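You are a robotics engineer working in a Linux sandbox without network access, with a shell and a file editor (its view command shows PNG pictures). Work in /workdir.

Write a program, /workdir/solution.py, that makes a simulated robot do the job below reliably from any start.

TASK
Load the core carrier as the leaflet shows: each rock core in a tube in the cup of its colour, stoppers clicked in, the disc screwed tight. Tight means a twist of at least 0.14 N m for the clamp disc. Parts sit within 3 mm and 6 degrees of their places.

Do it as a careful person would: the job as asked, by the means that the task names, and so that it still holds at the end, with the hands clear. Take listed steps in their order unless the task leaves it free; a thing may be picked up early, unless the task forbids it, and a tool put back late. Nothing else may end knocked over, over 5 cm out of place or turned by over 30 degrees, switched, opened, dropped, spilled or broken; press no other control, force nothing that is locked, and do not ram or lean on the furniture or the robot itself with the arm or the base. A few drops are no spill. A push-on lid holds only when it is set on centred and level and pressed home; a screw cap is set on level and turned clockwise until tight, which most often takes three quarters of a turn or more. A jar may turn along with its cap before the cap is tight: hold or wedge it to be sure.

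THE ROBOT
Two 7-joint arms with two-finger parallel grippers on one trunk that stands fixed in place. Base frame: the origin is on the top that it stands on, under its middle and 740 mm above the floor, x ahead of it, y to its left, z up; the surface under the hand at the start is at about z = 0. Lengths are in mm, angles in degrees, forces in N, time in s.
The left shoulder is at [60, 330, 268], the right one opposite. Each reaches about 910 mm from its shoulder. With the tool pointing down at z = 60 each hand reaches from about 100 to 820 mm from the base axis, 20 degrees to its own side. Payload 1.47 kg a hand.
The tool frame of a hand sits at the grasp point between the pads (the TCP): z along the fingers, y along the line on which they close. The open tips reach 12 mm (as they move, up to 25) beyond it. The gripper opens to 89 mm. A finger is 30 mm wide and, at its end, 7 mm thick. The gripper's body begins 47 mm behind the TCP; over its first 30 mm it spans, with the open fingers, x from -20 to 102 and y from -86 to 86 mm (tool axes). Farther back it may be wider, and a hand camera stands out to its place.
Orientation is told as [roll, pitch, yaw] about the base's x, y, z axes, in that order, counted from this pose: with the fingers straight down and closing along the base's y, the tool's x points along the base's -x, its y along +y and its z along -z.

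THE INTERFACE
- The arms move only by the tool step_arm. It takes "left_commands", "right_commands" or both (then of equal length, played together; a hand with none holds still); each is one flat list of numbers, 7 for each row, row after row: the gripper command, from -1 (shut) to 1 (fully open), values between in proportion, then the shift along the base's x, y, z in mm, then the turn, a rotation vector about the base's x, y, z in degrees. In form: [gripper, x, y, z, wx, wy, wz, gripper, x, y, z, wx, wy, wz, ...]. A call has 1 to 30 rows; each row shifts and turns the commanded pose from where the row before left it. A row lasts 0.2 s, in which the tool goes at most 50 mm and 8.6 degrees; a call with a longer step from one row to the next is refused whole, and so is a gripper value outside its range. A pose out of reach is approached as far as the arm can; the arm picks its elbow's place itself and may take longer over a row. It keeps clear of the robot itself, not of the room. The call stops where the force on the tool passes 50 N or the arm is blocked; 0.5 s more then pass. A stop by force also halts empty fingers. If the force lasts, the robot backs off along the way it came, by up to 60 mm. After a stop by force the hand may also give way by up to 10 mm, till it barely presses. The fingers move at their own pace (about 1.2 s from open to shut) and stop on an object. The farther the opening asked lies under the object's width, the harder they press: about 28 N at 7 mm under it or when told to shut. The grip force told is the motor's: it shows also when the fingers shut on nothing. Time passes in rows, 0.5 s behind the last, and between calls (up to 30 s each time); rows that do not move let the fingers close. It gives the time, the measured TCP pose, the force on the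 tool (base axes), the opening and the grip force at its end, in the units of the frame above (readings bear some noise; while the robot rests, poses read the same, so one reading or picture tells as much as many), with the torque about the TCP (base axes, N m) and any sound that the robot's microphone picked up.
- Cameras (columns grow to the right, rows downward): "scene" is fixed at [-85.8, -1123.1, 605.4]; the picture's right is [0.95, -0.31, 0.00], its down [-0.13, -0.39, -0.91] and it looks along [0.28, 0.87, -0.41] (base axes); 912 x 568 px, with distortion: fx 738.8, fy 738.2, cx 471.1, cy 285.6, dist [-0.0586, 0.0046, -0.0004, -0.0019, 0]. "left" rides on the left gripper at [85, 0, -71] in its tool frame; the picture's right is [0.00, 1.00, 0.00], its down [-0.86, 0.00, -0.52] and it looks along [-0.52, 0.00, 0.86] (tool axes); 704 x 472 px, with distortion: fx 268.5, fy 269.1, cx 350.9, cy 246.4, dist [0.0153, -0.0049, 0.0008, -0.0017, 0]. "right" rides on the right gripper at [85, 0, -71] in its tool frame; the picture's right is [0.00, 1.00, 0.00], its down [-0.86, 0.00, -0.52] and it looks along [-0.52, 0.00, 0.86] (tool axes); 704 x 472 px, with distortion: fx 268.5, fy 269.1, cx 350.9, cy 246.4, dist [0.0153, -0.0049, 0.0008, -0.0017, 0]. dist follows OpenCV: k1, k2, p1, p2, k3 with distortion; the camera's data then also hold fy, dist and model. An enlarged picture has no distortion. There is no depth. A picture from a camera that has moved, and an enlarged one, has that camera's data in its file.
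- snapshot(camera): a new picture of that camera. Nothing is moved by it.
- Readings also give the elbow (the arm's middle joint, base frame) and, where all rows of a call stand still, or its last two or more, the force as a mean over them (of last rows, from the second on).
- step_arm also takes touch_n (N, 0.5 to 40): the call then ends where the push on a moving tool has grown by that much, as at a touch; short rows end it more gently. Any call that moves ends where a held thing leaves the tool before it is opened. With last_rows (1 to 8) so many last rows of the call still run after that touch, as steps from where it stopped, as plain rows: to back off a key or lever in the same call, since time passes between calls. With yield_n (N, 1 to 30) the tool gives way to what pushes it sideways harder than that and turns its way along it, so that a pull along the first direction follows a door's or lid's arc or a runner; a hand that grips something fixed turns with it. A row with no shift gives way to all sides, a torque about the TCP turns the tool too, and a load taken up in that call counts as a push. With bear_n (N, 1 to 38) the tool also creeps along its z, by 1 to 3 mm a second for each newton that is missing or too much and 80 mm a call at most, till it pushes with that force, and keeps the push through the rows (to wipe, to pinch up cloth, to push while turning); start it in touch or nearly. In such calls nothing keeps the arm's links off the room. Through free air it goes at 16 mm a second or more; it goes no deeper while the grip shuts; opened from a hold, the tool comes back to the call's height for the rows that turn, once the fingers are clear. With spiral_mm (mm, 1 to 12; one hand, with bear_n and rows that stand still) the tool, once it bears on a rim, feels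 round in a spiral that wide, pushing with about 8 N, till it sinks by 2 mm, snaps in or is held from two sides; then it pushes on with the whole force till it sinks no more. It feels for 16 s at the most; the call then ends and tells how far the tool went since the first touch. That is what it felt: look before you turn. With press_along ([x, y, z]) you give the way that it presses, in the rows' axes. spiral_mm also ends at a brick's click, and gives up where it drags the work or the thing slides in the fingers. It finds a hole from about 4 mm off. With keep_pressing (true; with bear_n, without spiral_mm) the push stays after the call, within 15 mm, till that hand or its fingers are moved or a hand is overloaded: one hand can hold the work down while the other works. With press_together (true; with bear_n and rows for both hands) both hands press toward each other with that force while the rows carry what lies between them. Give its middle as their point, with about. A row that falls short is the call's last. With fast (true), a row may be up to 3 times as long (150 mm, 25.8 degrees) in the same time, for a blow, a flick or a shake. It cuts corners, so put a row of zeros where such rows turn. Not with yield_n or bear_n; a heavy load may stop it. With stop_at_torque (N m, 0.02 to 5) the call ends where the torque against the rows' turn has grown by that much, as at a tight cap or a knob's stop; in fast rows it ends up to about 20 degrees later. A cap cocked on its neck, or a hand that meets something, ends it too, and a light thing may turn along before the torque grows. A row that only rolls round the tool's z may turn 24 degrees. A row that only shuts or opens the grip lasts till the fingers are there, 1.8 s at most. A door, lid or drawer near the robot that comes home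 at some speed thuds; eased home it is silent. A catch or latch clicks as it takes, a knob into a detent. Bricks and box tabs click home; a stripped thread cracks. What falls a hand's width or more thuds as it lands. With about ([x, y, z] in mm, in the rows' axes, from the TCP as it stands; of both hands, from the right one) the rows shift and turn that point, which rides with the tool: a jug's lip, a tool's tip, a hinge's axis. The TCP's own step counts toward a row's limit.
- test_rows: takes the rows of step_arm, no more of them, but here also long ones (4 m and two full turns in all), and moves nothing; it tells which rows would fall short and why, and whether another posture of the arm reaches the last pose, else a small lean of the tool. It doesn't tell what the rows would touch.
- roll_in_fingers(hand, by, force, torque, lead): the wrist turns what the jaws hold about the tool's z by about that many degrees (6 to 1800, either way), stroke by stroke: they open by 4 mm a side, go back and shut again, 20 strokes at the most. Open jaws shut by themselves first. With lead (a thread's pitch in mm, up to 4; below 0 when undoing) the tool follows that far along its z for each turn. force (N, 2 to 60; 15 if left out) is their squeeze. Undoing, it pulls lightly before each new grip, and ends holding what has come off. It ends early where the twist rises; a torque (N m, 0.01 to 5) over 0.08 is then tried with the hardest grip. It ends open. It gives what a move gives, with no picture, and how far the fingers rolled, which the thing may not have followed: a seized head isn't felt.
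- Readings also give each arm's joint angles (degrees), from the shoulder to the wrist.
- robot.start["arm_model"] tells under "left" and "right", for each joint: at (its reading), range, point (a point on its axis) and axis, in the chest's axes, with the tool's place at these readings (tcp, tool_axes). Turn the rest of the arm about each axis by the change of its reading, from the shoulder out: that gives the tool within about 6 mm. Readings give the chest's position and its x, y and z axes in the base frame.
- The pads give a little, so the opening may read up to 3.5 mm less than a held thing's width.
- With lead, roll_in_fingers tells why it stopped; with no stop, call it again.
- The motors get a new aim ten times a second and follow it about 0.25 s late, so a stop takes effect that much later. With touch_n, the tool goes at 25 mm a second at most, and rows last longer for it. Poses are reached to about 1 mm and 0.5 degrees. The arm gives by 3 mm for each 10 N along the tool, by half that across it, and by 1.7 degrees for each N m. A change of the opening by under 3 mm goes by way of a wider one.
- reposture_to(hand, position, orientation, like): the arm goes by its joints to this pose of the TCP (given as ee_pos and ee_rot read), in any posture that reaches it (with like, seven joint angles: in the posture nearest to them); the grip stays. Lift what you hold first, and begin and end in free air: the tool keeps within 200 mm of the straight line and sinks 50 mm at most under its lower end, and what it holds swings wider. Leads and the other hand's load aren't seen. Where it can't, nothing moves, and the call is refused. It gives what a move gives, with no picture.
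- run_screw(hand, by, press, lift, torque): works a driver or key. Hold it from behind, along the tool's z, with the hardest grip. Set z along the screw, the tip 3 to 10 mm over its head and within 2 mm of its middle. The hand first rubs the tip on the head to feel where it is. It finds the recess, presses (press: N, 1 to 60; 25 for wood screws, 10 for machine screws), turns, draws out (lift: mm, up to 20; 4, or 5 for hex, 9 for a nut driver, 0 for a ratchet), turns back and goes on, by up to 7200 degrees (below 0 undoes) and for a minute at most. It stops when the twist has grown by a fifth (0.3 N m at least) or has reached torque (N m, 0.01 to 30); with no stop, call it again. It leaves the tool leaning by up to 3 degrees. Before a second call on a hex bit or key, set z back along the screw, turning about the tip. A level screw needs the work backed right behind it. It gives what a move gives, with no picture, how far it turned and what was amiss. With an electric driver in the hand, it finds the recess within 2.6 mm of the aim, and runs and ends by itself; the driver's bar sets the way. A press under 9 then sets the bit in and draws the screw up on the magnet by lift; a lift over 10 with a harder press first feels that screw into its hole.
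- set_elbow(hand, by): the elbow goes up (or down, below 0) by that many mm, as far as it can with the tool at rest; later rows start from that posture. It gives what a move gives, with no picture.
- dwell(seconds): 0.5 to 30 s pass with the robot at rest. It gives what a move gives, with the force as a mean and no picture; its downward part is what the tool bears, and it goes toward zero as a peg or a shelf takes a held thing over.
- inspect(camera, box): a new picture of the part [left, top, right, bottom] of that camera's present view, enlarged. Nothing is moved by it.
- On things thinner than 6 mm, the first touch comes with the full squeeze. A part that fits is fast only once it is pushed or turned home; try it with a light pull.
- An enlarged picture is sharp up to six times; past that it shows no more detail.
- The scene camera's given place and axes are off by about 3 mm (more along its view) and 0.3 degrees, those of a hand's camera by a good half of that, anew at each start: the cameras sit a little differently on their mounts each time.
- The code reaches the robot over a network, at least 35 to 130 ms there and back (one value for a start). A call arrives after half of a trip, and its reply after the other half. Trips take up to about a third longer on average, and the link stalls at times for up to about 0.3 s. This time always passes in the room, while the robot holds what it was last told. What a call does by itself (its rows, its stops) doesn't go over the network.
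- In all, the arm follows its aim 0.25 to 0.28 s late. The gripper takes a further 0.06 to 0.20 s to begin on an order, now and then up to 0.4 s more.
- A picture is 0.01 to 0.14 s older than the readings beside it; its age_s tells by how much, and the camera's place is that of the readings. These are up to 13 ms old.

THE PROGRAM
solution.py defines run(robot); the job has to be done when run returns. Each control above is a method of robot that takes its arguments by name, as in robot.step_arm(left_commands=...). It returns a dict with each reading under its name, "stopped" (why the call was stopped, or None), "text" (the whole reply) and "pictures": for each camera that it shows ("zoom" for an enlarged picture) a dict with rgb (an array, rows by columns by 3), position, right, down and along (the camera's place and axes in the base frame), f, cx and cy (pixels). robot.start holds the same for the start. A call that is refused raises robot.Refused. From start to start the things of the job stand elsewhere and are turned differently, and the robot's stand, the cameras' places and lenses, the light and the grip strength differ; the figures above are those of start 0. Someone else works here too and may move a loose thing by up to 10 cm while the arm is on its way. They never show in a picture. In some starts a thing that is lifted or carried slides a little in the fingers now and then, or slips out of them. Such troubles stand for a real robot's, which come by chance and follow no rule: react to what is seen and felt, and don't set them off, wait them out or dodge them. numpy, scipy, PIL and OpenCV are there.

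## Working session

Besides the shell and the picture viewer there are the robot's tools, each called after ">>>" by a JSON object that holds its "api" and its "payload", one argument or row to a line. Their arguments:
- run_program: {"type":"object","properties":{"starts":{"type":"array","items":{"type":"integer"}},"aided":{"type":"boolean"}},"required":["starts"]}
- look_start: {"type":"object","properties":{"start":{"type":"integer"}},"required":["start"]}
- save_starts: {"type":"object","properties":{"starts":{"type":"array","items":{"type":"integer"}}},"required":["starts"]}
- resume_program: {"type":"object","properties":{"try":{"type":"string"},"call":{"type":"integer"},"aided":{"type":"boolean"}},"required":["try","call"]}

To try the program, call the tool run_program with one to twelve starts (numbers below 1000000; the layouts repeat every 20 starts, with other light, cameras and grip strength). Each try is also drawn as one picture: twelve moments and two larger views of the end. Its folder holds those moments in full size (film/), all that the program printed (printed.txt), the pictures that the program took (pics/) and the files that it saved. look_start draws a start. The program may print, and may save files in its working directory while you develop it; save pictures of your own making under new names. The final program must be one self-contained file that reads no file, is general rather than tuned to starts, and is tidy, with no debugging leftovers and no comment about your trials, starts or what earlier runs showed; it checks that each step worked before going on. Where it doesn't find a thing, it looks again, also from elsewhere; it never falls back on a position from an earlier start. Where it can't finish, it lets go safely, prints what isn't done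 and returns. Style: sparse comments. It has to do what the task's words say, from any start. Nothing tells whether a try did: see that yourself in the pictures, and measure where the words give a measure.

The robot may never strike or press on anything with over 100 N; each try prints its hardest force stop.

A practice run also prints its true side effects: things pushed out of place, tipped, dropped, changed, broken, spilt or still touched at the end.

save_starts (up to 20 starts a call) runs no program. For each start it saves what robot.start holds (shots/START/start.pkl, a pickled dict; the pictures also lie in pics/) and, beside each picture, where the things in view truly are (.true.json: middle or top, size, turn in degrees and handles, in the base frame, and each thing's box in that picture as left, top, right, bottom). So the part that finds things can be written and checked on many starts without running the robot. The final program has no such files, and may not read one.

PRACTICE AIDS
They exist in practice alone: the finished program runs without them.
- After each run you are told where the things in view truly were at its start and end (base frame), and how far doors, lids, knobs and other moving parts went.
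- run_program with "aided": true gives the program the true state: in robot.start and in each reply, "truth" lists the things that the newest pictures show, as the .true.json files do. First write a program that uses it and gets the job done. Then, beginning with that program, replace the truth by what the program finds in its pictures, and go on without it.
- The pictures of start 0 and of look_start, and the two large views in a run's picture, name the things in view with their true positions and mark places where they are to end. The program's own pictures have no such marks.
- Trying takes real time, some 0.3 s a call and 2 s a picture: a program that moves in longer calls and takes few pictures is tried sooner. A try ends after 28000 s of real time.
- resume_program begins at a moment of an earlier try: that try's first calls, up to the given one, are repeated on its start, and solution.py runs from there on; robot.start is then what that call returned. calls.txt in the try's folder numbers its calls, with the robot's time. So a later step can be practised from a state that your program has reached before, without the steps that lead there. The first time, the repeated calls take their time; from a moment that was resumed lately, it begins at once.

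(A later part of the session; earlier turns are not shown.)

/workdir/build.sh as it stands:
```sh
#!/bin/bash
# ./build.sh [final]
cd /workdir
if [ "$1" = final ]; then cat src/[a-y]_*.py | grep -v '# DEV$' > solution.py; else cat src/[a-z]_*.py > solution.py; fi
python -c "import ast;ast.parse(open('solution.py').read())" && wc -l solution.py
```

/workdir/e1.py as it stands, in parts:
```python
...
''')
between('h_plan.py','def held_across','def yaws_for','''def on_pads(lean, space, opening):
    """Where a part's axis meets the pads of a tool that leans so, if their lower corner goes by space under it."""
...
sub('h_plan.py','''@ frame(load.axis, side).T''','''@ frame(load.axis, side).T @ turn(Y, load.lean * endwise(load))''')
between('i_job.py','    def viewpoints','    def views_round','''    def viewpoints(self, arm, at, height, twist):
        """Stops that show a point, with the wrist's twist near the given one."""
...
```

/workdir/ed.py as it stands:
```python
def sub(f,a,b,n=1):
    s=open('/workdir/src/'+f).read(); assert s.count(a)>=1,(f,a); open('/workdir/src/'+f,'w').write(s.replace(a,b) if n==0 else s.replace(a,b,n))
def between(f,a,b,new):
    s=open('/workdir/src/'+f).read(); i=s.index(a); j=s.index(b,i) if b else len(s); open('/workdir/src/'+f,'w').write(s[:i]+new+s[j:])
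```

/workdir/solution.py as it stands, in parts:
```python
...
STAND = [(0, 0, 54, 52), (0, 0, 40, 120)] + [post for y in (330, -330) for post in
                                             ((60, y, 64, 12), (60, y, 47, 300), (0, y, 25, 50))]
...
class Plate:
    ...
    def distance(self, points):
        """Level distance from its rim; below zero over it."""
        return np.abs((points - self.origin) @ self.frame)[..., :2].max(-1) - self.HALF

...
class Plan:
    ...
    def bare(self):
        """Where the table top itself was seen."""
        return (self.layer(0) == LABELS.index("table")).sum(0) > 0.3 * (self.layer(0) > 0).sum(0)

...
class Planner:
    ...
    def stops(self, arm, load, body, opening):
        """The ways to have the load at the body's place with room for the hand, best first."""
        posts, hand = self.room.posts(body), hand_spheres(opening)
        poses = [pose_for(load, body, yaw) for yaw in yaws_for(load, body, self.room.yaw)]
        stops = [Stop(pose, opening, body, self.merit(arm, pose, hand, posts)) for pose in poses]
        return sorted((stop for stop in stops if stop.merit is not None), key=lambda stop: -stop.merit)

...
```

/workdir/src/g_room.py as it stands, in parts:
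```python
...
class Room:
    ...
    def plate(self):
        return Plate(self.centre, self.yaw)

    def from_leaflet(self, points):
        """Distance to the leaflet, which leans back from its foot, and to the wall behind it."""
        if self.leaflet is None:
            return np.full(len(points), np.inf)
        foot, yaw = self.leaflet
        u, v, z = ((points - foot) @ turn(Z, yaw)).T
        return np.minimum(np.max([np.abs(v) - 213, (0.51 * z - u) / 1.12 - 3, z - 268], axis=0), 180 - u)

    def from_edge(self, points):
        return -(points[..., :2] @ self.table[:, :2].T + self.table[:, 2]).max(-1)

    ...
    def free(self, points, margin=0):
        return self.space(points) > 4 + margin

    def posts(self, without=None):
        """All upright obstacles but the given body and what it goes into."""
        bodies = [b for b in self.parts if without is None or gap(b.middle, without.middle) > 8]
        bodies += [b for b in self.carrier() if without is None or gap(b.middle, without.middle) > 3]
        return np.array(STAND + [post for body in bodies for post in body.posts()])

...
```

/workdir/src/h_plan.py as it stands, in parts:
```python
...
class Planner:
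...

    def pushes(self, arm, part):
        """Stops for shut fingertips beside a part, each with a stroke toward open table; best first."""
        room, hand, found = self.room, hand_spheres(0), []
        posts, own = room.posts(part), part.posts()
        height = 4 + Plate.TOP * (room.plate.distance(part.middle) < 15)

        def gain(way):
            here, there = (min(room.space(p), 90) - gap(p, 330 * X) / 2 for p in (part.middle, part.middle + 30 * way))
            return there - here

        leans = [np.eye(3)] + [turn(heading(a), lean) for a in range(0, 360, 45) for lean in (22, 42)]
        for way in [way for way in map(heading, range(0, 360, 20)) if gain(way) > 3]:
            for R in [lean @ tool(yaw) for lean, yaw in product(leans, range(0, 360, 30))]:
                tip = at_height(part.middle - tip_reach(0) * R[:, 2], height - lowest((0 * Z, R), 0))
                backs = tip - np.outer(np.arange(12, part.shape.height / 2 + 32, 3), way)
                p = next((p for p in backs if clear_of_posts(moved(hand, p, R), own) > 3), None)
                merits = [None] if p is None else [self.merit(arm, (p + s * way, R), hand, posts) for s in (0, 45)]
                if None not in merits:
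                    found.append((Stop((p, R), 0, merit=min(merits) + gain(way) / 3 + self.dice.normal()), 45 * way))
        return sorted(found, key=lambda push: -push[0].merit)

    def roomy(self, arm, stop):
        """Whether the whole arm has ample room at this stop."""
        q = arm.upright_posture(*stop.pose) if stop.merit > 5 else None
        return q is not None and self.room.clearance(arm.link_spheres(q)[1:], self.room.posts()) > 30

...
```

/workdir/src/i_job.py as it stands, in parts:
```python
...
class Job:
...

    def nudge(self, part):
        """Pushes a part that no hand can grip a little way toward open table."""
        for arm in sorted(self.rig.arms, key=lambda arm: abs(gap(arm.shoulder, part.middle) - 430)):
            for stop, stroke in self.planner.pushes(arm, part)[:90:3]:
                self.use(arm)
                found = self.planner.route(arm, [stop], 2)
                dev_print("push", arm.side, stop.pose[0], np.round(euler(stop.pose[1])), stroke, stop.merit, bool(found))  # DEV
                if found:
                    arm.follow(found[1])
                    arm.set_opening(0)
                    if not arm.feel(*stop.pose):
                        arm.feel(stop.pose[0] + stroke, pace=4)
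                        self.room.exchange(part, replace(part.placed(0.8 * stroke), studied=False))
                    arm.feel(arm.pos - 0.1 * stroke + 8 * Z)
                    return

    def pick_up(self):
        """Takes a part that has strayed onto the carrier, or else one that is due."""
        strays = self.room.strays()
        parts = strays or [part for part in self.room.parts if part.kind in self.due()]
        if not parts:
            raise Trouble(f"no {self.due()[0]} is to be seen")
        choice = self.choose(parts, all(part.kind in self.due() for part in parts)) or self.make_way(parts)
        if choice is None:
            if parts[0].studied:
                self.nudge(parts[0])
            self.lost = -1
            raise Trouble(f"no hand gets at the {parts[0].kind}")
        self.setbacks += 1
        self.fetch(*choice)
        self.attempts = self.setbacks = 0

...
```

```bash
cd /workdir && python - <<'E'
from ed import *
between('i_job.py','    def nudge(self, part):','    def pick_up(self):','')
sub('i_job.py','''            if parts[0].studied:
                self.nudge(parts[0])
''','')
between('h_plan.py','    def pushes(self, arm, part):','    def roomy(self','')
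E
grep -n "space(" src/*.py; ./build.sh && timeout 550 python mock.py 2>&1 | tail -8
```

```text
src/b_geom.py:55:    return np.c_[np.linspace(a, b, n), np.full(n, radius)]
src/d_shapes.py:84:        ends = np.linspace(self.origin + 6 * self.axis, self.origin + (shape.height - 6) * self.axis, 4)
src/d_shapes.py:118:            a = np.linspace(0, 2 * np.pi, int(2 * np.pi * r / spacing), endpoint=False)
src/e_view.py:203:    aside = np.linspace(-1.4, 1.4, 9)[:, None, None] * R[:, 1]
src/f_find.py:88:    local = np.array([r * heading(a) + z * Z for a in range(0, 360, 45) for z in np.linspace(*heights, 4)])
src/f_find.py:110:    a = np.linspace(-reach, reach, 2 * min(reach, 13) + 1)
src/f_find.py:210:            for azimuth in np.linspace(0, 360, round(24 * np.sin(np.radians(tilt))) or 1, endpoint=False)]
src/g_room.py:68:    def space(self, points):
src/g_room.py:77:        return self.space(points) > 4 + margin
src/h_plan.py:191:        for spread in np.linspace(0, 40, 300):
src/h_plan.py:195:                    for step in np.linspace(a, b, 8 * int(np.abs(b - a).max() / 24) + 9)[1:]]
src/i_job.py:85:        if min(self.planner.sweep(arm, np.linspace(q, upright, 12))) > 25 and arm.in_reach([up]):
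2072 solution.py
stopper 90 0 (325, 4) 0.7 ('right', array([-8.  ,  0.  , 33.92]), array([ 0.,  0., -1.]), 'lean', 0, 38, 62, np.True_)
stopper 0 0 (325, 3) 0.8 ('right', array([-8. , -9.5, 13.2]), array([0., 1., 0.]), 'lean', 0, np.float64(28.0), 0, np.True_)
stopper 0 90 (325, 3) 0.5 ('left', array([ 0.9 ,  0.  , 35.08]), array([-0.57,  0.  , -0.82]), 'lean', 55, 38, 0, np.True_)
red 90 0 (325, -5) 0.3 None
red 0 90 (512, -50) 0.5 ('right', array([ -8.  , -22.  ,  16.18]), array([0., 1., 0.]), 'lean', 0, np.float64(53.0), 0, np.True_)
red 0 90 (66, 0) 0.5 ('left', array([ 3.6 , 22.  , 23.42]), array([-0., -1., -0.]), 'lean', 40, np.float64(53.0), 0, np.True_)
None
right Body(shape=Shape(radius=14, height=58, solids=((0, 12.4, 0, 1), (0, 13.6, 1, 3.2), (10.6, 13.8, 50.3, 56.2), (12.2, 13.8, 56.2, 57.3)), rings=((12.5, 0), (13.7, 1), (13.85, 3.2), (13.9, 50.3), (13.95, 57.3), (12.1, 57.8), (10.55, 56.2), (10.55, 50.2)), walls=((13.9, 3, 57),)), origin=array([-0.,  0., 61.]), axis=array([ 0.,  0., -1.]), kind='tube', score=0.0, detail=1.0, studied=True, core='black', lean=0.0, skew=0.0) [350.46 -24.54  67.  ] {'black': 0, 'white': 1, 'green': 1, 'red': 1} 0 0 ['tube'] 2
```

```bash
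cd /workdir && cat src/a_head.py src/b_geom.py; sed -n 110,200p src/d_shapes.py
```

```text
"""Loads the core carrier: tubes, rock cores, stoppers, then the clamp disc."""
import copy
from dataclasses import dataclass, field, replace
from itertools import islice, product

import cv2
import numpy as np
from scipy import ndimage, optimize
from scipy.spatial import ConvexHull
from scipy.spatial.transform import Rotation

X, Y, Z = np.eye(3)
DOWN = np.diag([-1.0, 1.0, -1.0])


# ---------------------------------------------------------------- geometry

def turn(axis, degrees):
    return Rotation.from_rotvec(np.asarray(axis) * degrees, degrees=True).as_matrix()


def rotvec(R):
    return Rotation.from_matrix(R).as_rotvec(degrees=True)


def unit(v):
    return v / (np.linalg.norm(v, axis=-1, keepdims=True) + 1e-12)


def wrap(degrees):
    return (degrees + 180) % 360 - 180


def bearing(v):
    return np.degrees(np.arctan2(v[1], v[0]))


def heading(degrees):
    return np.array([np.cos(np.radians(degrees)), np.sin(np.radians(degrees)), 0.0])


def at_height(p, z):
    return np.array([p[0], p[1], z], float)


def gap(a, b):
    return float(np.hypot(a[0] - b[0], a[1] - b[1]))


def tool(yaw, lean=0.0):
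    """Tool axes, pointing down; a positive lean brings the camera over the TCP."""
    return turn(Z, yaw) @ turn(Y, lean) @ DOWN


def yaw_of(R):
    return bearing(R[:, 1]) - 90


def euler(R):
    return [float(v) for v in Rotation.from_matrix(R @ DOWN).as_euler("xyz", degrees=True)]


def tip_reach(opening):
    return float(np.interp(opening, [20, 28, 45, 60, 75, 89], [25.2, 25, 23.7, 21.4, 17.7, 12.2]))


def beads(a, b, radius, n):
    return np.c_[np.linspace(a, b, n), np.full(n, radius)]


def hand_spheres(opening):
    """The gripper's body and camera (the first 17) and its fingers, as spheres [x, y, z, r] in the tool frame."""
    tip, half = tip_reach(opening), opening / 2
    out = [beads([0, -36, -70], [0, 36, -70], 24, 4), beads([0, -25, -105], [0, 25, -105], 38, 2),
           beads([0, 0, -140], [-45, 0, -120], 36, 2), beads([0, 0, -180], [0, 0, -220], 40, 2),
           beads([75, 0, -96], [45, 0, -118], 16, 3), *(beads([82, y, -86], [99, y, -75], 15, 2) for y in (-10, 10))]
    for s in (-1, 1):
        out += [beads([x, s * (half + 4), tip - 3], [x, s * (half + 4), tip - 44], 4.5, 6)
                for x in (-11.5, -4, 4, 11.5)]
        out += [beads([x, s * (half + 10), tip - 13], [x, s * (half + 10), tip - 44], 5.5, 5)
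                for x in (-4.5, 4.5)]
        out.append(beads([0, s * (half + 15), tip - 50], [0, s * (48 + half * 0.55), -66], 14, 4))
    return np.vstack(out)


def moved(spheres, p, R):
    return np.c_[spheres[:, :3] @ R.T + p, spheres[:, 3]]


def lowest(pose, opening):
    spheres = moved(hand_spheres(opening), *pose)
    return (spheres[:, 2] - spheres[:, 3]).min()


def clear_of_posts(spheres, posts):
    """Least distance of the spheres to upright cylinders [x, y, r, top]."""
    if not len(posts):
        return np.inf
    posts = np.asarray(posts, float)
    side = np.linalg.norm(spheres[:, None, :2] - posts[:, :2], axis=2) - posts[:, 2]
    over = spheres[:, 2:3] - posts[:, 3]
    d = np.hypot(side.clip(0), over.clip(0)) + np.maximum(side, over).clip(None, 0)
    return float((d - spheres[:, 3:]).min())


def clear_of_spheres(a, b):
    d = np.linalg.norm(a[:, None, :3] - b[:, :3], axis=2)
    return float((d - a[:, 3:] - b[:, 3]).min())


# The robot's own stand: camera mast with its foot and bracket, and the arms' columns.
MAST = np.vstack([beads([0, 0, 130], [-290, 0, 1000], 21, 36), beads([50, 0, 125], [-90, 0, 125], 31, 7)])
STAND = [(0, 0, 54, 52), (0, 0, 40, 120)] + [post for y in (330, -330) for post in
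                                             ((60, y, 64, 12), (60, y, 47, 300), (0, y, 25, 50))]


def column(shoulder):
    """The lower part of an arm, with the berth that the other arm gives it."""
    return np.vstack([beads(at_height(shoulder, 0), at_height(shoulder, 200), 72, 6), [[*shoulder, 115]]])
        rings += [(r, z) for r, low, high in self.shape.walls for z in np.arange(low, high, 4)]
        points = [r * heading(a) + z * Z for r, z in rings for a in np.arange(0, 360, min(22.5, 300 / r))]
        return np.array(points) @ self.frame.T + self.origin

    def edges(self, eye, spacing):
        """Points and tangents of all its edges and of its sides' outline as seen from eye."""
        points, tangents = [], []
        for r, z in self.shape.rings:
            a = np.linspace(0, 2 * np.pi, int(2 * np.pi * r / spacing), endpoint=False)
            points.append(np.c_[r * np.cos(a), r * np.sin(a), np.full(len(a), z)])
            tangents.append(np.c_[-np.sin(a), np.cos(a), 0 * a])
        e = (eye - self.origin) @ self.frame
        for r, low, high in self.shape.walls:
            if np.hypot(*e[:2]) > 1.2 * r:
                for s in (-1, 1):
                    at = r * heading(bearing(e) + s * np.degrees(np.arccos(r / np.hypot(*e[:2]))))
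                    z = np.arange(low + 1, high, spacing * np.linalg.norm(e) / np.hypot(*e[:2]))
                    points.append(at + z[:, None] * Z)
                    tangents.append(np.tile(Z, (len(z), 1)))
        if not points:
            return np.zeros((0, 3)), np.zeros((0, 3))
        return np.vstack(points) @ self.frame.T + self.origin, np.vstack(tangents) @ self.frame.T


class Plate:
    """The carrier's square base plate."""
    HALF, TOP = 64, 6
    kind = "plate"

    def __init__(self, centre, yaw):
        self.origin = self.middle = centre
        self.frame = turn(Z, yaw)

    def distance(self, points):
        """Level distance from its rim; below zero over it."""
        return np.abs((points - self.origin) @ self.frame)[..., :2].max(-1) - self.HALF

    def depth(self, points):
        return np.minimum(-self.distance(points), self.TOP - points[:, 2])

    def hides(self, points, eye):
        t = (self.TOP - 1.2 - points[:, 2]) / (eye[2] - points[:, 2])
        return (t > 0) & (self.distance(points + t[:, None] * (eye - points)) < -0.3)

    def edges(self, eye, spacing):
        side = np.array([(x, y, z) for x, z in ((self.HALF - 1, self.TOP), (self.HALF, self.TOP - 1), (self.HALF, 0))
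                         for y in np.arange(-self.HALF, self.HALF, spacing)])
        turns = [self.frame @ turn(Z, a) for a in (0, 90, 180, 270)]
        return (np.vstack([side @ R.T for R in turns]) + self.origin,
                np.repeat([R[:, 1] for R in turns], len(side), axis=0))


def can_rest(body, known, slack=2.5):
    """Whether the body touches the table or a known thing, and sinks into none more than that may give way."""
    points = body.skin()
    depths = [(-points[:, 2].min(), 0)] + [(other.depth(points).max(), 3 * (other.kind in SHAPES))
                                           for other in known if gap(other.middle, body.middle) < 160]
    return max(depth for depth, _ in depths) > -slack and max(depth - give for depth, give in depths) < slack


# The elevations of a part's axis at which it comes to rest on the table.
RESTS = {TUBE: (90, 0, -90), CORE: (90, 0), STOPPER: (90, 0, 32, -90), DISC: (90, -90)}


def resting(kind, p, elevation=90, azimuth=0):
    """A part on the table with its middle over p."""
    shape = SHAPES[kind]
    axis = turn(Z, azimuth) @ turn(Y, -elevation) @ X
    below = max(r * np.hypot(*axis[:2]) - (z - shape.height / 2) * axis[2] for r, z in shape.rings)
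    return Body(shape, at_height(p, below) - axis * shape.height / 2, axis, kind)


def stand_bodies():
    """The robot's mast foot and columns, which hide the table behind them."""
    posts = [(0, 0, 54, 52), (0, 0, 42, 130), (60, 330, 66, 300), (60, -330, 66, 300)]
    return [Body(Shape(r, top, ((0, r, 0, top),), ((r, 0), (r, top)), ((r, 0, top),)), np.array([x, y, 0.0]))
            for x, y, r, top in posts]


def carrier_bodies(centre, yaw):
    cups = [Body(CUP, centre + turn(Z, yaw) @ at) for at in CUPS.values()]
    return cups + [Body(POST, centre)]
```

```bash
cd /workdir && python - <<'E'
from ed import *
between('g_room.py','    def space(self, points):','    def posts(self','''    def free(self, points, margin=0):
        """Which points are over the table, and clear of its edge and of all fixed things."""
        flat = np.reshape(points, (-1, 3)) * [1, 1, 0]
        stand = np.array(STAND)
        space = np.min([self.from_edge(flat) - 4, self.from_leaflet(flat), self.plate.distance(flat) + 4,
                        (np.linalg.norm(flat[:, None, :2] - stand[:, :2], axis=2) - stand[:, 2]).min(1)], axis=0)
        return space.reshape(np.shape(points)[:-1]) > 4 + margin

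''')
E
./build.sh final && awk 'length>120' solution.py; grep -n -i -E "dev|trial|open\(|pickle|json" solution.py; python -m pyflakes solution.py 2>&1 | head; cp solution.py final_3.py; cat src/e_view.py
```

```text
1951 solution.py
1845:        trial = Planner(self.rig, copy.copy(self.room))
1848:            trial.room.parts = others[n:]
1849:            if any(trial.stops(arm, load, part, opening) for arm in self.rig.arms for load, _, opening in grips(part)):
python3.13: No module named pyflakes


# ---------------------------------------------------------------- pictures

# Log ratios red/green and blue/green, counted from those of the table top.
TINTS = [("table", 0, 0), ("table", -0.1, 0.08), ("grey", 0.17, -0.14), ("grey", 0.31, -0.22),
         ("green", 0, -0.52), ("green", -0.15, -0.5), ("red", 0.85, -0.38), ("red", 1.05, -0.42),
         ("stopper", 0.68, -0.62), ("stopper", 0.82, -0.85), ("stopper", 0.87, -1.1),
         ("disc", 0.33, -0.8), ("disc", 0.48, -1.15)]
LABELS = ["unseen", "table", "grey", "black", "green", "red", "stopper", "disc", "other"]


def label_of(kind):
    return LABELS.index("grey" if kind in ("tube", "white") else kind)


def sample(image, uv, mode=cv2.INTER_LINEAR):
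    flat = uv.reshape(-1, uv.shape[-2], 2).astype(np.float32)
    out = cv2.remap(image, flat, None, mode, borderMode=cv2.BORDER_CONSTANT)
    return out.reshape(uv.shape[:-1] + image.shape[2:])


class View:
    """A picture of a hand's camera; mount is the camera's offset from its given place."""

    def __init__(self, picture, hand_pos, hand_R, opening, mount=np.zeros(3), table=None):
        self.picture, self.hand_pos, self.hand_R, self.opening = picture, hand_pos, hand_R, opening
        self.rgb = np.asarray(picture["rgb"], np.float32)
        self.size = np.array(self.rgb.shape[1::-1])
        self.axes = Rotation.from_matrix([picture[k] for k in ("right", "down", "along")]).as_matrix()
        self.remount(mount)
        self.focal = np.array([picture["f"], picture.get("fy", picture["f"])])
        self.dist = np.asarray(picture.get("dist", np.zeros(5)), float)
        self.fingers = self.finger_mask()
        self.labels, self.light, self.table = self.colours(table)
        self.tensors, self.unknown = {}, np.ones(self.size[::-1], np.float32)

    def remount(self, mount):
        self.eye = np.asarray(self.picture["position"], float) + self.hand_R @ mount

    def project(self, points):
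        q = (points - self.eye) @ self.axes.T
        x, y = (q[..., i] / q[..., 2].clip(1) for i in (0, 1))
        k1, k2, p1, p2, k3 = self.dist
        rr = (x * x + y * y).clip(0, 3.5)
        k = 1 + rr * (k1 + rr * (k2 + rr * k3))
        xy = (x * y).clip(-2, 2)
        uv = np.stack([x * k + 2 * p1 * xy + p2 * (rr + 2 * (x * x).clip(0, 3.5)),
                       y * k + 2 * p2 * xy + p1 * (rr + 2 * (y * y).clip(0, 3.5))], -1)
        return (uv * self.focal + [self.picture["cx"], self.picture["cy"]]).clip(-9000, 9000)

    def scale(self, p):
        """Pixels to a mm at p."""
        return self.focal[0] / max((p - self.eye) @ self.axes[2], 1)

    def finger_mask(self):
        mask = np.zeros(self.size[::-1], np.uint8)
        tip, half = tip_reach(self.opening), self.opening / 2
        boxes = [(17, half - 1, half + 9, tip - 50, tip + 1.5), (12, half, half + 17, tip - 50, tip - 6),
                 (16, half - 5, half + 22, -70, tip - 33), (20, 0, 90, -70, -44)]
        for x, y0, y1, z0, z1 in boxes:
            for s in (-1, 1):
                corners = np.array([(i, s * j, k) for i in (-x, x) for j in (y0, y1) for k in (z0, z1)])
                uv = self.project(corners @ self.hand_R.T + self.hand_pos)
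                cv2.fillConvexPoly(mask, cv2.convexHull(uv.round().astype(np.int32)), 1)
        return mask

    def colours(self, table):
        log = np.log(cv2.GaussianBlur(self.rgb, (0, 0), 0.7) + 4)
        tint = np.dstack([log[..., 0] - log[..., 1], log[..., 2] - log[..., 1], log.mean(2)])
        blue = (tint[..., 1] - tint[..., 0] > 0.33) & (log[..., 2] > 4.2) & (self.fingers == 0)
        if table is None or blue.mean() > 0.15:
            table = np.median(tint[blue] if blue.any() else tint.reshape(-1, 3), axis=0)
        tint -= table
        far = np.stack([np.hypot(tint[..., 0] - a, tint[..., 1] - b) for _, a, b in TINTS])
        labels = np.array([LABELS.index(t[0]) for t in TINTS], np.uint8)[far.argmin(0)]
        labels[far.min(0) > 0.3] = LABELS.index("other")
        dark = ((labels == LABELS.index("grey")) & (tint[..., 2] < -0.47)) | \
               ((labels == LABELS.index("table")) & (tint[..., 2] < -1.15))
        labels[dark] = LABELS.index("black")
        labels[self.fingers > 0] = 0
        return labels, np.ascontiguousarray(tint[..., 2]), table

    def labels_at(self, points):
        return sample(self.labels, self.project(points), cv2.INTER_NEAREST)

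    def without(self, bodies):
        """The same view with these bodies blanked out."""
        view = copy.copy(self)
        view.labels = self.labels.copy()
        for body in bodies:
            points = body.edges(self.eye, 6)[0]
            points = points[unit(points - self.eye) @ self.axes[2] > 0.4]
            if len(points) > 2:
                hull = cv2.convexHull(self.project(points).round().astype(np.int32))
                cv2.fillConvexPoly(view.labels, hull, 0)
                cv2.polylines(view.labels, [hull], True, 0, int(2 + 3 * min(self.scale(body.origin), 6)))
        return view

    def without_edges(self, bodies):
        """The same view, blind to the edges of these bodies."""
        view = copy.copy(self)
        view.tensors, view.unknown = {}, self.unknown.copy()
        for body in bodies:
            outline = Outline(self, [body], bodies)
            for u, v in self.project(outline.points):
                cv2.circle(view.unknown, (round(u), round(v)), max(2, round(0.8 * outline.scale)), 0.25, -1)
        return view

    def tensor(self, blur):
        """For each pixel the edge's strength against its surroundings, at twice its angle."""
        blur = max(0.7, round(blur * 4) / 4)
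        if blur not in self.tensors:
            image = cv2.GaussianBlur(np.log(self.rgb + 25), (0, 0), blur)
            gx, gy = (cv2.Sobel(image, cv2.CV_32F, *d, scale=blur / 8) for d in ((1, 0), (0, 1)))
            xx, yy, xy = (gx * gx).sum(2), (gy * gy).sum(2), (gx * gy).sum(2)
            level = 0.6 * (xx + yy) + cv2.GaussianBlur(xx + yy, (0, 0), 2.5 * blur + 1) + 0.012 ** 2
            self.tensors[blur] = np.dstack([xx - yy, 2 * xy]) * (self.unknown / level)[..., None]
        return self.tensors[blur]


class Outline:
    """The edges of some bodies that a view should show, to be laid over its picture."""

    def __init__(self, view, bodies, blockers=()):
        self.view = view
        self.scale = view.scale(bodies[0].middle)
        parts = [body.edges(view.eye, np.clip(2.5 / self.scale, 1.2, 3.5)) for body in bodies]
        points, tangents = (np.vstack(x) for x in zip(*parts))
        shown = np.ones(len(points), bool)
        for body in (*bodies, *blockers):
            shown &= ~body.hides(points, view.eye)
        whole = shown.sum()
        uv = view.project(points)
        shown &= ((uv > 3) & (uv < view.size - 4)).all(1)
        between = np.abs((points - view.hand_pos) @ view.hand_R[:, 1]) < view.opening / 2 - 0.5
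        shown &= between | (sample(view.fingers, uv, cv2.INTER_NEAREST) == 0)
        self.points, self.seen = points[shown], shown.sum() / max(whole, 1)
        u, v = unit(view.project(self.points + 0.1 * tangents[shown]) - uv[shown]).T
        self.normals = np.c_[v * v - u * u, -2 * u * v]

    def match(self, points, blur):
        """How well the picture's edges fit these points, about 0 to 1; blur is in mm."""
        if len(self.points) < 12:
            return np.zeros(points.shape[:-2])
        edges = sample(self.view.tensor(blur * self.scale), self.view.project(points))
        return (edges * self.normals).sum(-1).mean(-1)

    def match_all(self, middle, places, coarse=1.2):
        """The match, roughly, with the middle of the bodies at each of these picture places."""
        shrink = min(1, 1 / (coarse * self.scale))
        edges = cv2.resize(self.view.tensor(0.8 * self.scale), None, fx=shrink, fy=shrink, interpolation=cv2.INTER_AREA)
        offsets = ((self.view.project(self.points) - self.view.project(middle)) * shrink).round().astype(int)
        half = np.abs(offsets).max(initial=1)
        kernel = np.zeros((2 * half + 1, 2 * half + 1, 2), np.float32)
        np.add.at(kernel, tuple((offsets + half).T[::-1]), self.normals / max(len(offsets), 12))
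        match = sum(cv2.filter2D(edges[..., i], -1, kernel[..., i], borderType=cv2.BORDER_CONSTANT) for i in (0, 1))
        return sample(cv2.dilate(match, np.ones((2, 2))), (places + 0.5) * shrink)

    def search(self, reach, step, axes=(X, Y)):
        """The best shift within reach, and its match."""
        a = np.arange(-reach, reach + 1e-6, step)
        shifts = np.array([i * axes[0] + j * axes[1] for i in a for j in a])
        scores = self.match(self.points + shifts[:, None], step * 0.6)
        return shifts[scores.argmax()], float(scores.max())


def climb(score, steps):
    """The changes from zero that give the best score, and that score."""
    simplex = np.vstack([np.zeros(len(steps)), np.eye(len(steps))])
    result = optimize.minimize(lambda x: -score(x * steps), simplex[0], method="Nelder-Mead",
                               options={"initial_simplex": simplex, "xatol": 0.03, "fatol": 1e-3})
    return result.x * steps, -float(result.fun)


def locate(views, body, reach=0, blockers=(), loose=False):
    """The body shifted and turned on the table to where the views show it; if loose, in any way."""
    if reach:
        body = body.placed(Outline(views[0], [body], blockers).search(reach, 0.5)[0])
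    turns = body.frame[:, :2].T if loose else [Z] if abs(body.axis[2]) < 0.99 else np.zeros((0, 3))
    shifts = np.eye(3)[:2 + loose]
    moves = np.block([[shifts, 0 * shifts], [np.zeros((len(turns), 3)), 100 / body.shape.height * np.array(turns)]])
    for blur in (1.0, 0.6, 0.2)[1 - loose:]:
        outlines, middle = [Outline(view, [body], blockers) for view in views], body.middle
        outlines = [outline for outline in outlines if outline.seen > 0.4]
        if not outlines:
            return replace(body, score=0.0)

        def score(d):
            shift, w = np.split(d @ moves, 2)
            return np.mean([o.match((o.points - middle) @ turn(w, 1).T + middle + shift, blur) for o in outlines])

        d, match = climb(score, np.full(len(moves), blur))
        shift, w = np.split(d @ moves, 2)
        body = body.turned(turn(w, 1)).placed(shift)
    return replace(body, score=match)


def locate_held(view, load):
    """The load as the view shows it in the fingers, where it may have slid or tipped."""
    p, R = view.hand_pos, view.hand_R
    pivot, down = np.array([0, 0, tip_reach(view.opening) - 6]), unit(-R[2] * [1, 0, 1])
    aside = np.linspace(-1.4, 1.4, 9)[:, None, None] * R[:, 1]

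    def fit(change, blur):
        body = load.placed(-pivot).placed(pivot + change[0] * down, turn(Y, change[1]))
        outline = Outline(view, [body.placed(p, R)])
        return replace(body, score=outline.match(outline.points + aside, blur).max() - abs(change[1]) / 200)

    def refined(start):
        return fit(start + climb(lambda d: fit(start + d, 0.35).score, np.array([0.6, 1.5]))[0], 0.35)

    coarse = max(product(range(-8, 13), range(-30, 31, 3)), key=lambda change: fit(change, 0.6).score)
    seen = max(refined(np.zeros(2)), refined(np.array(coarse, float)), key=lambda body: body.score)
    unmoved = max(fit(change, 0.35).score for change in product((-1.4, -0.7, 0, 0.7, 1.4), (-2, 0, 2)))
    dev_print("held", load.kind, unmoved, "seen", seen.middle - load.middle, seen.axis - load.axis, seen.score)  # DEV
    return seen if seen.score > max(0.33, unmoved + 0.13) else load


def fit_carrier(view, centre, yaw):
    """The carrier's middle (with its seeming height), yaw and match in one view."""
    centre = centre + Outline(view, carrier_bodies(centre, yaw)).search(8, 0.8)[0]
    for blur in (0.7, 0.35, 0.2):
        outline = Outline(view, carrier_bodies(centre, yaw))
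        ray = unit(centre + 20 * Z - view.eye)

        def shift(d):
            return d[0] * X + d[1] * Y + d[2] * ray

        def score(d):
            return outline.match((outline.points - centre) @ turn(Z, d[3]).T + centre + shift(d), blur)

        d, match = climb(score, blur * np.array([1, 1, 5, 2]))
        centre, yaw = centre + shift(d), yaw + d[3]
    return centre, yaw, match * outline.seen
```

>>> {"api": "run_program", "payload": {
  "starts": [138]
}}

```text
start 138: the program ran to its end; ended at 638 s after 458 calls; force stops 0; side effects: none; picture: runs/049_start138/film.png
truly, at the start (base frame, mm): core tube middle [148.0, 154.0, 29.0], turned -141.0 degrees; red rock core middle [28.0, -91.0, 22.0], turned 42.0 degrees; core tube middle [293.0, 252.0, 29.0], turned -98.0 degrees; black rock core middle [71.0, -222.0, 22.0], turned 20.0 degrees; core tube middle [327.0, 142.0, 29.0], turned -10.0 degrees; white rock core middle [167.0, 49.0, 22.0], turned 62.0 degrees; core tube middle [380.0, 363.0, 29.0], turned 116.0 degrees; green rock core middle [173.0, -30.0, 22.0], turned -158.0 degrees; tube stopper middle [32.0, 114.0, 10.0], turned -172.0 degrees; tube stopper middle [244.0, 118.0, 10.0], turned -61.0 degrees; tube stopper middle [287.0, -98.0, 10.0], turned 71.0 degrees; tube stopper middle [276.0, -177.0, 10.0], turned -98.0 degrees; clamp disc middle [267.0, -279.0, 12.0], turned 102.0 degrees; core carrier leaflet middle [534.0, 37.0, 133.0], turned -93.0 degrees
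truly, at the end (base frame, mm): red rock core middle [300.0, -25.0, 32.0], turned 111.0 degrees; core tube middle [301.0, -25.0, 35.0], turned -105.0 degrees; core tube middle [250.0, -25.0, 35.0], turned -9.0 degrees; white rock core middle [250.0, 26.0, 32.0], turned 80.0 degrees; core tube middle [249.0, 26.0, 35.0], turned 58.0 degrees; green rock core middle [250.0, -25.0, 32.0], turned -178.0 degrees; tube stopper middle [301.0, -25.0, 67.0], turned -157.0 degrees; tube stopper middle [250.0, -25.0, 67.0], turned -91.0 degrees; tube stopper middle [301.0, 26.0, 67.0], turned 72.0 degrees; tube stopper middle [249.0, 26.0, 67.0], turned 7.0 degrees; clamp disc middle [275.0, 0.0, 88.0], turned 124.0 degrees
The carrier is loaded and clamped.
```

```bash
cd /workdir && sed -i 's/\btrial\b/planner/g' src/i_job.py && grep -n "planner = Planner(self.rig, copy" -A6 src/i_job.py; ./build.sh final && awk 'length>120' solution.py
```

```text
486:        planner = Planner(self.rig, copy.copy(self.room))
487-        others = sorted((b for b in self.room.parts if b is not part), key=lambda b: gap(b.middle, part.middle))
488-        for n in range(1, 1 + sum(gap(b.middle, part.middle) < 130 for b in others)):
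489-            planner.room.parts = others[n:]
490-            if any(planner.stops(arm, load, part, opening) for arm in self.rig.arms for load, _, opening in grips(part)):
491-                return others[:n]
492-        return []
1951 solution.py
            if any(planner.stops(arm, load, part, opening) for arm in self.rig.arms for load, _, opening in grips(part)):
```

View /workdir/runs/049_start138/film.png

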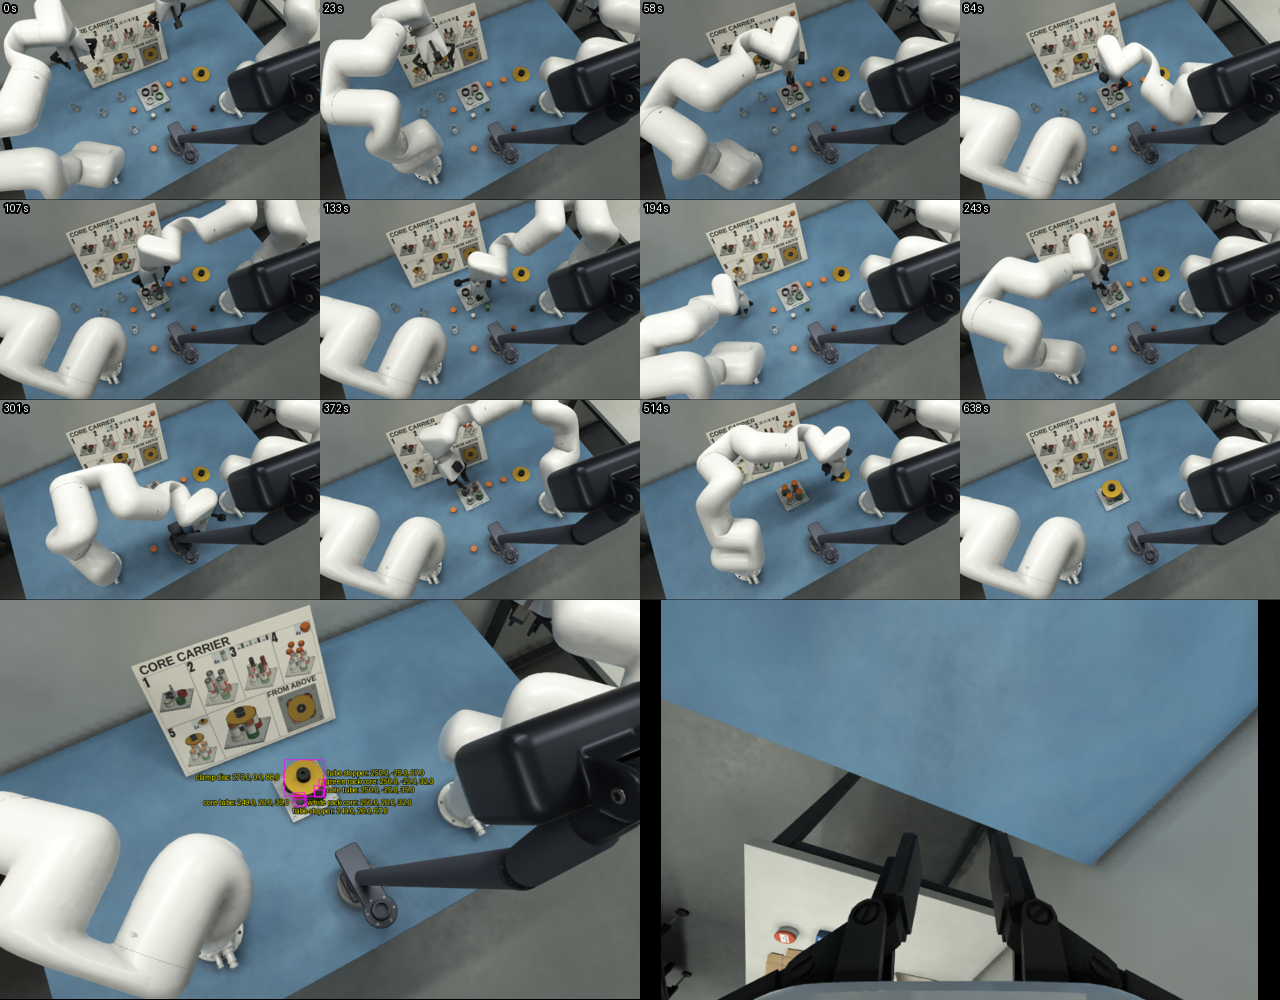

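```bash
cd /workdir && python - <<'E'
from ed import *
sub('i_job.py','planner = Planner(self.rig, copy.copy(self.room))','bare = Planner(self.rig, copy.copy(self.room))')
sub('i_job.py','            planner.room.parts = others[n:]','            bare.room.parts = others[n:]')
sub('i_job.py','if any(planner.stops(arm, load, part, opening)','if any(bare.stops(arm, load, part, opening)')
E
./build.sh final && awk 'length>120' solution.py; cp solution.py final_3.py; md5sum solution.py
```

```text
1951 solution.py
6dd576174202c5378d537db694886e31  solution.py
```

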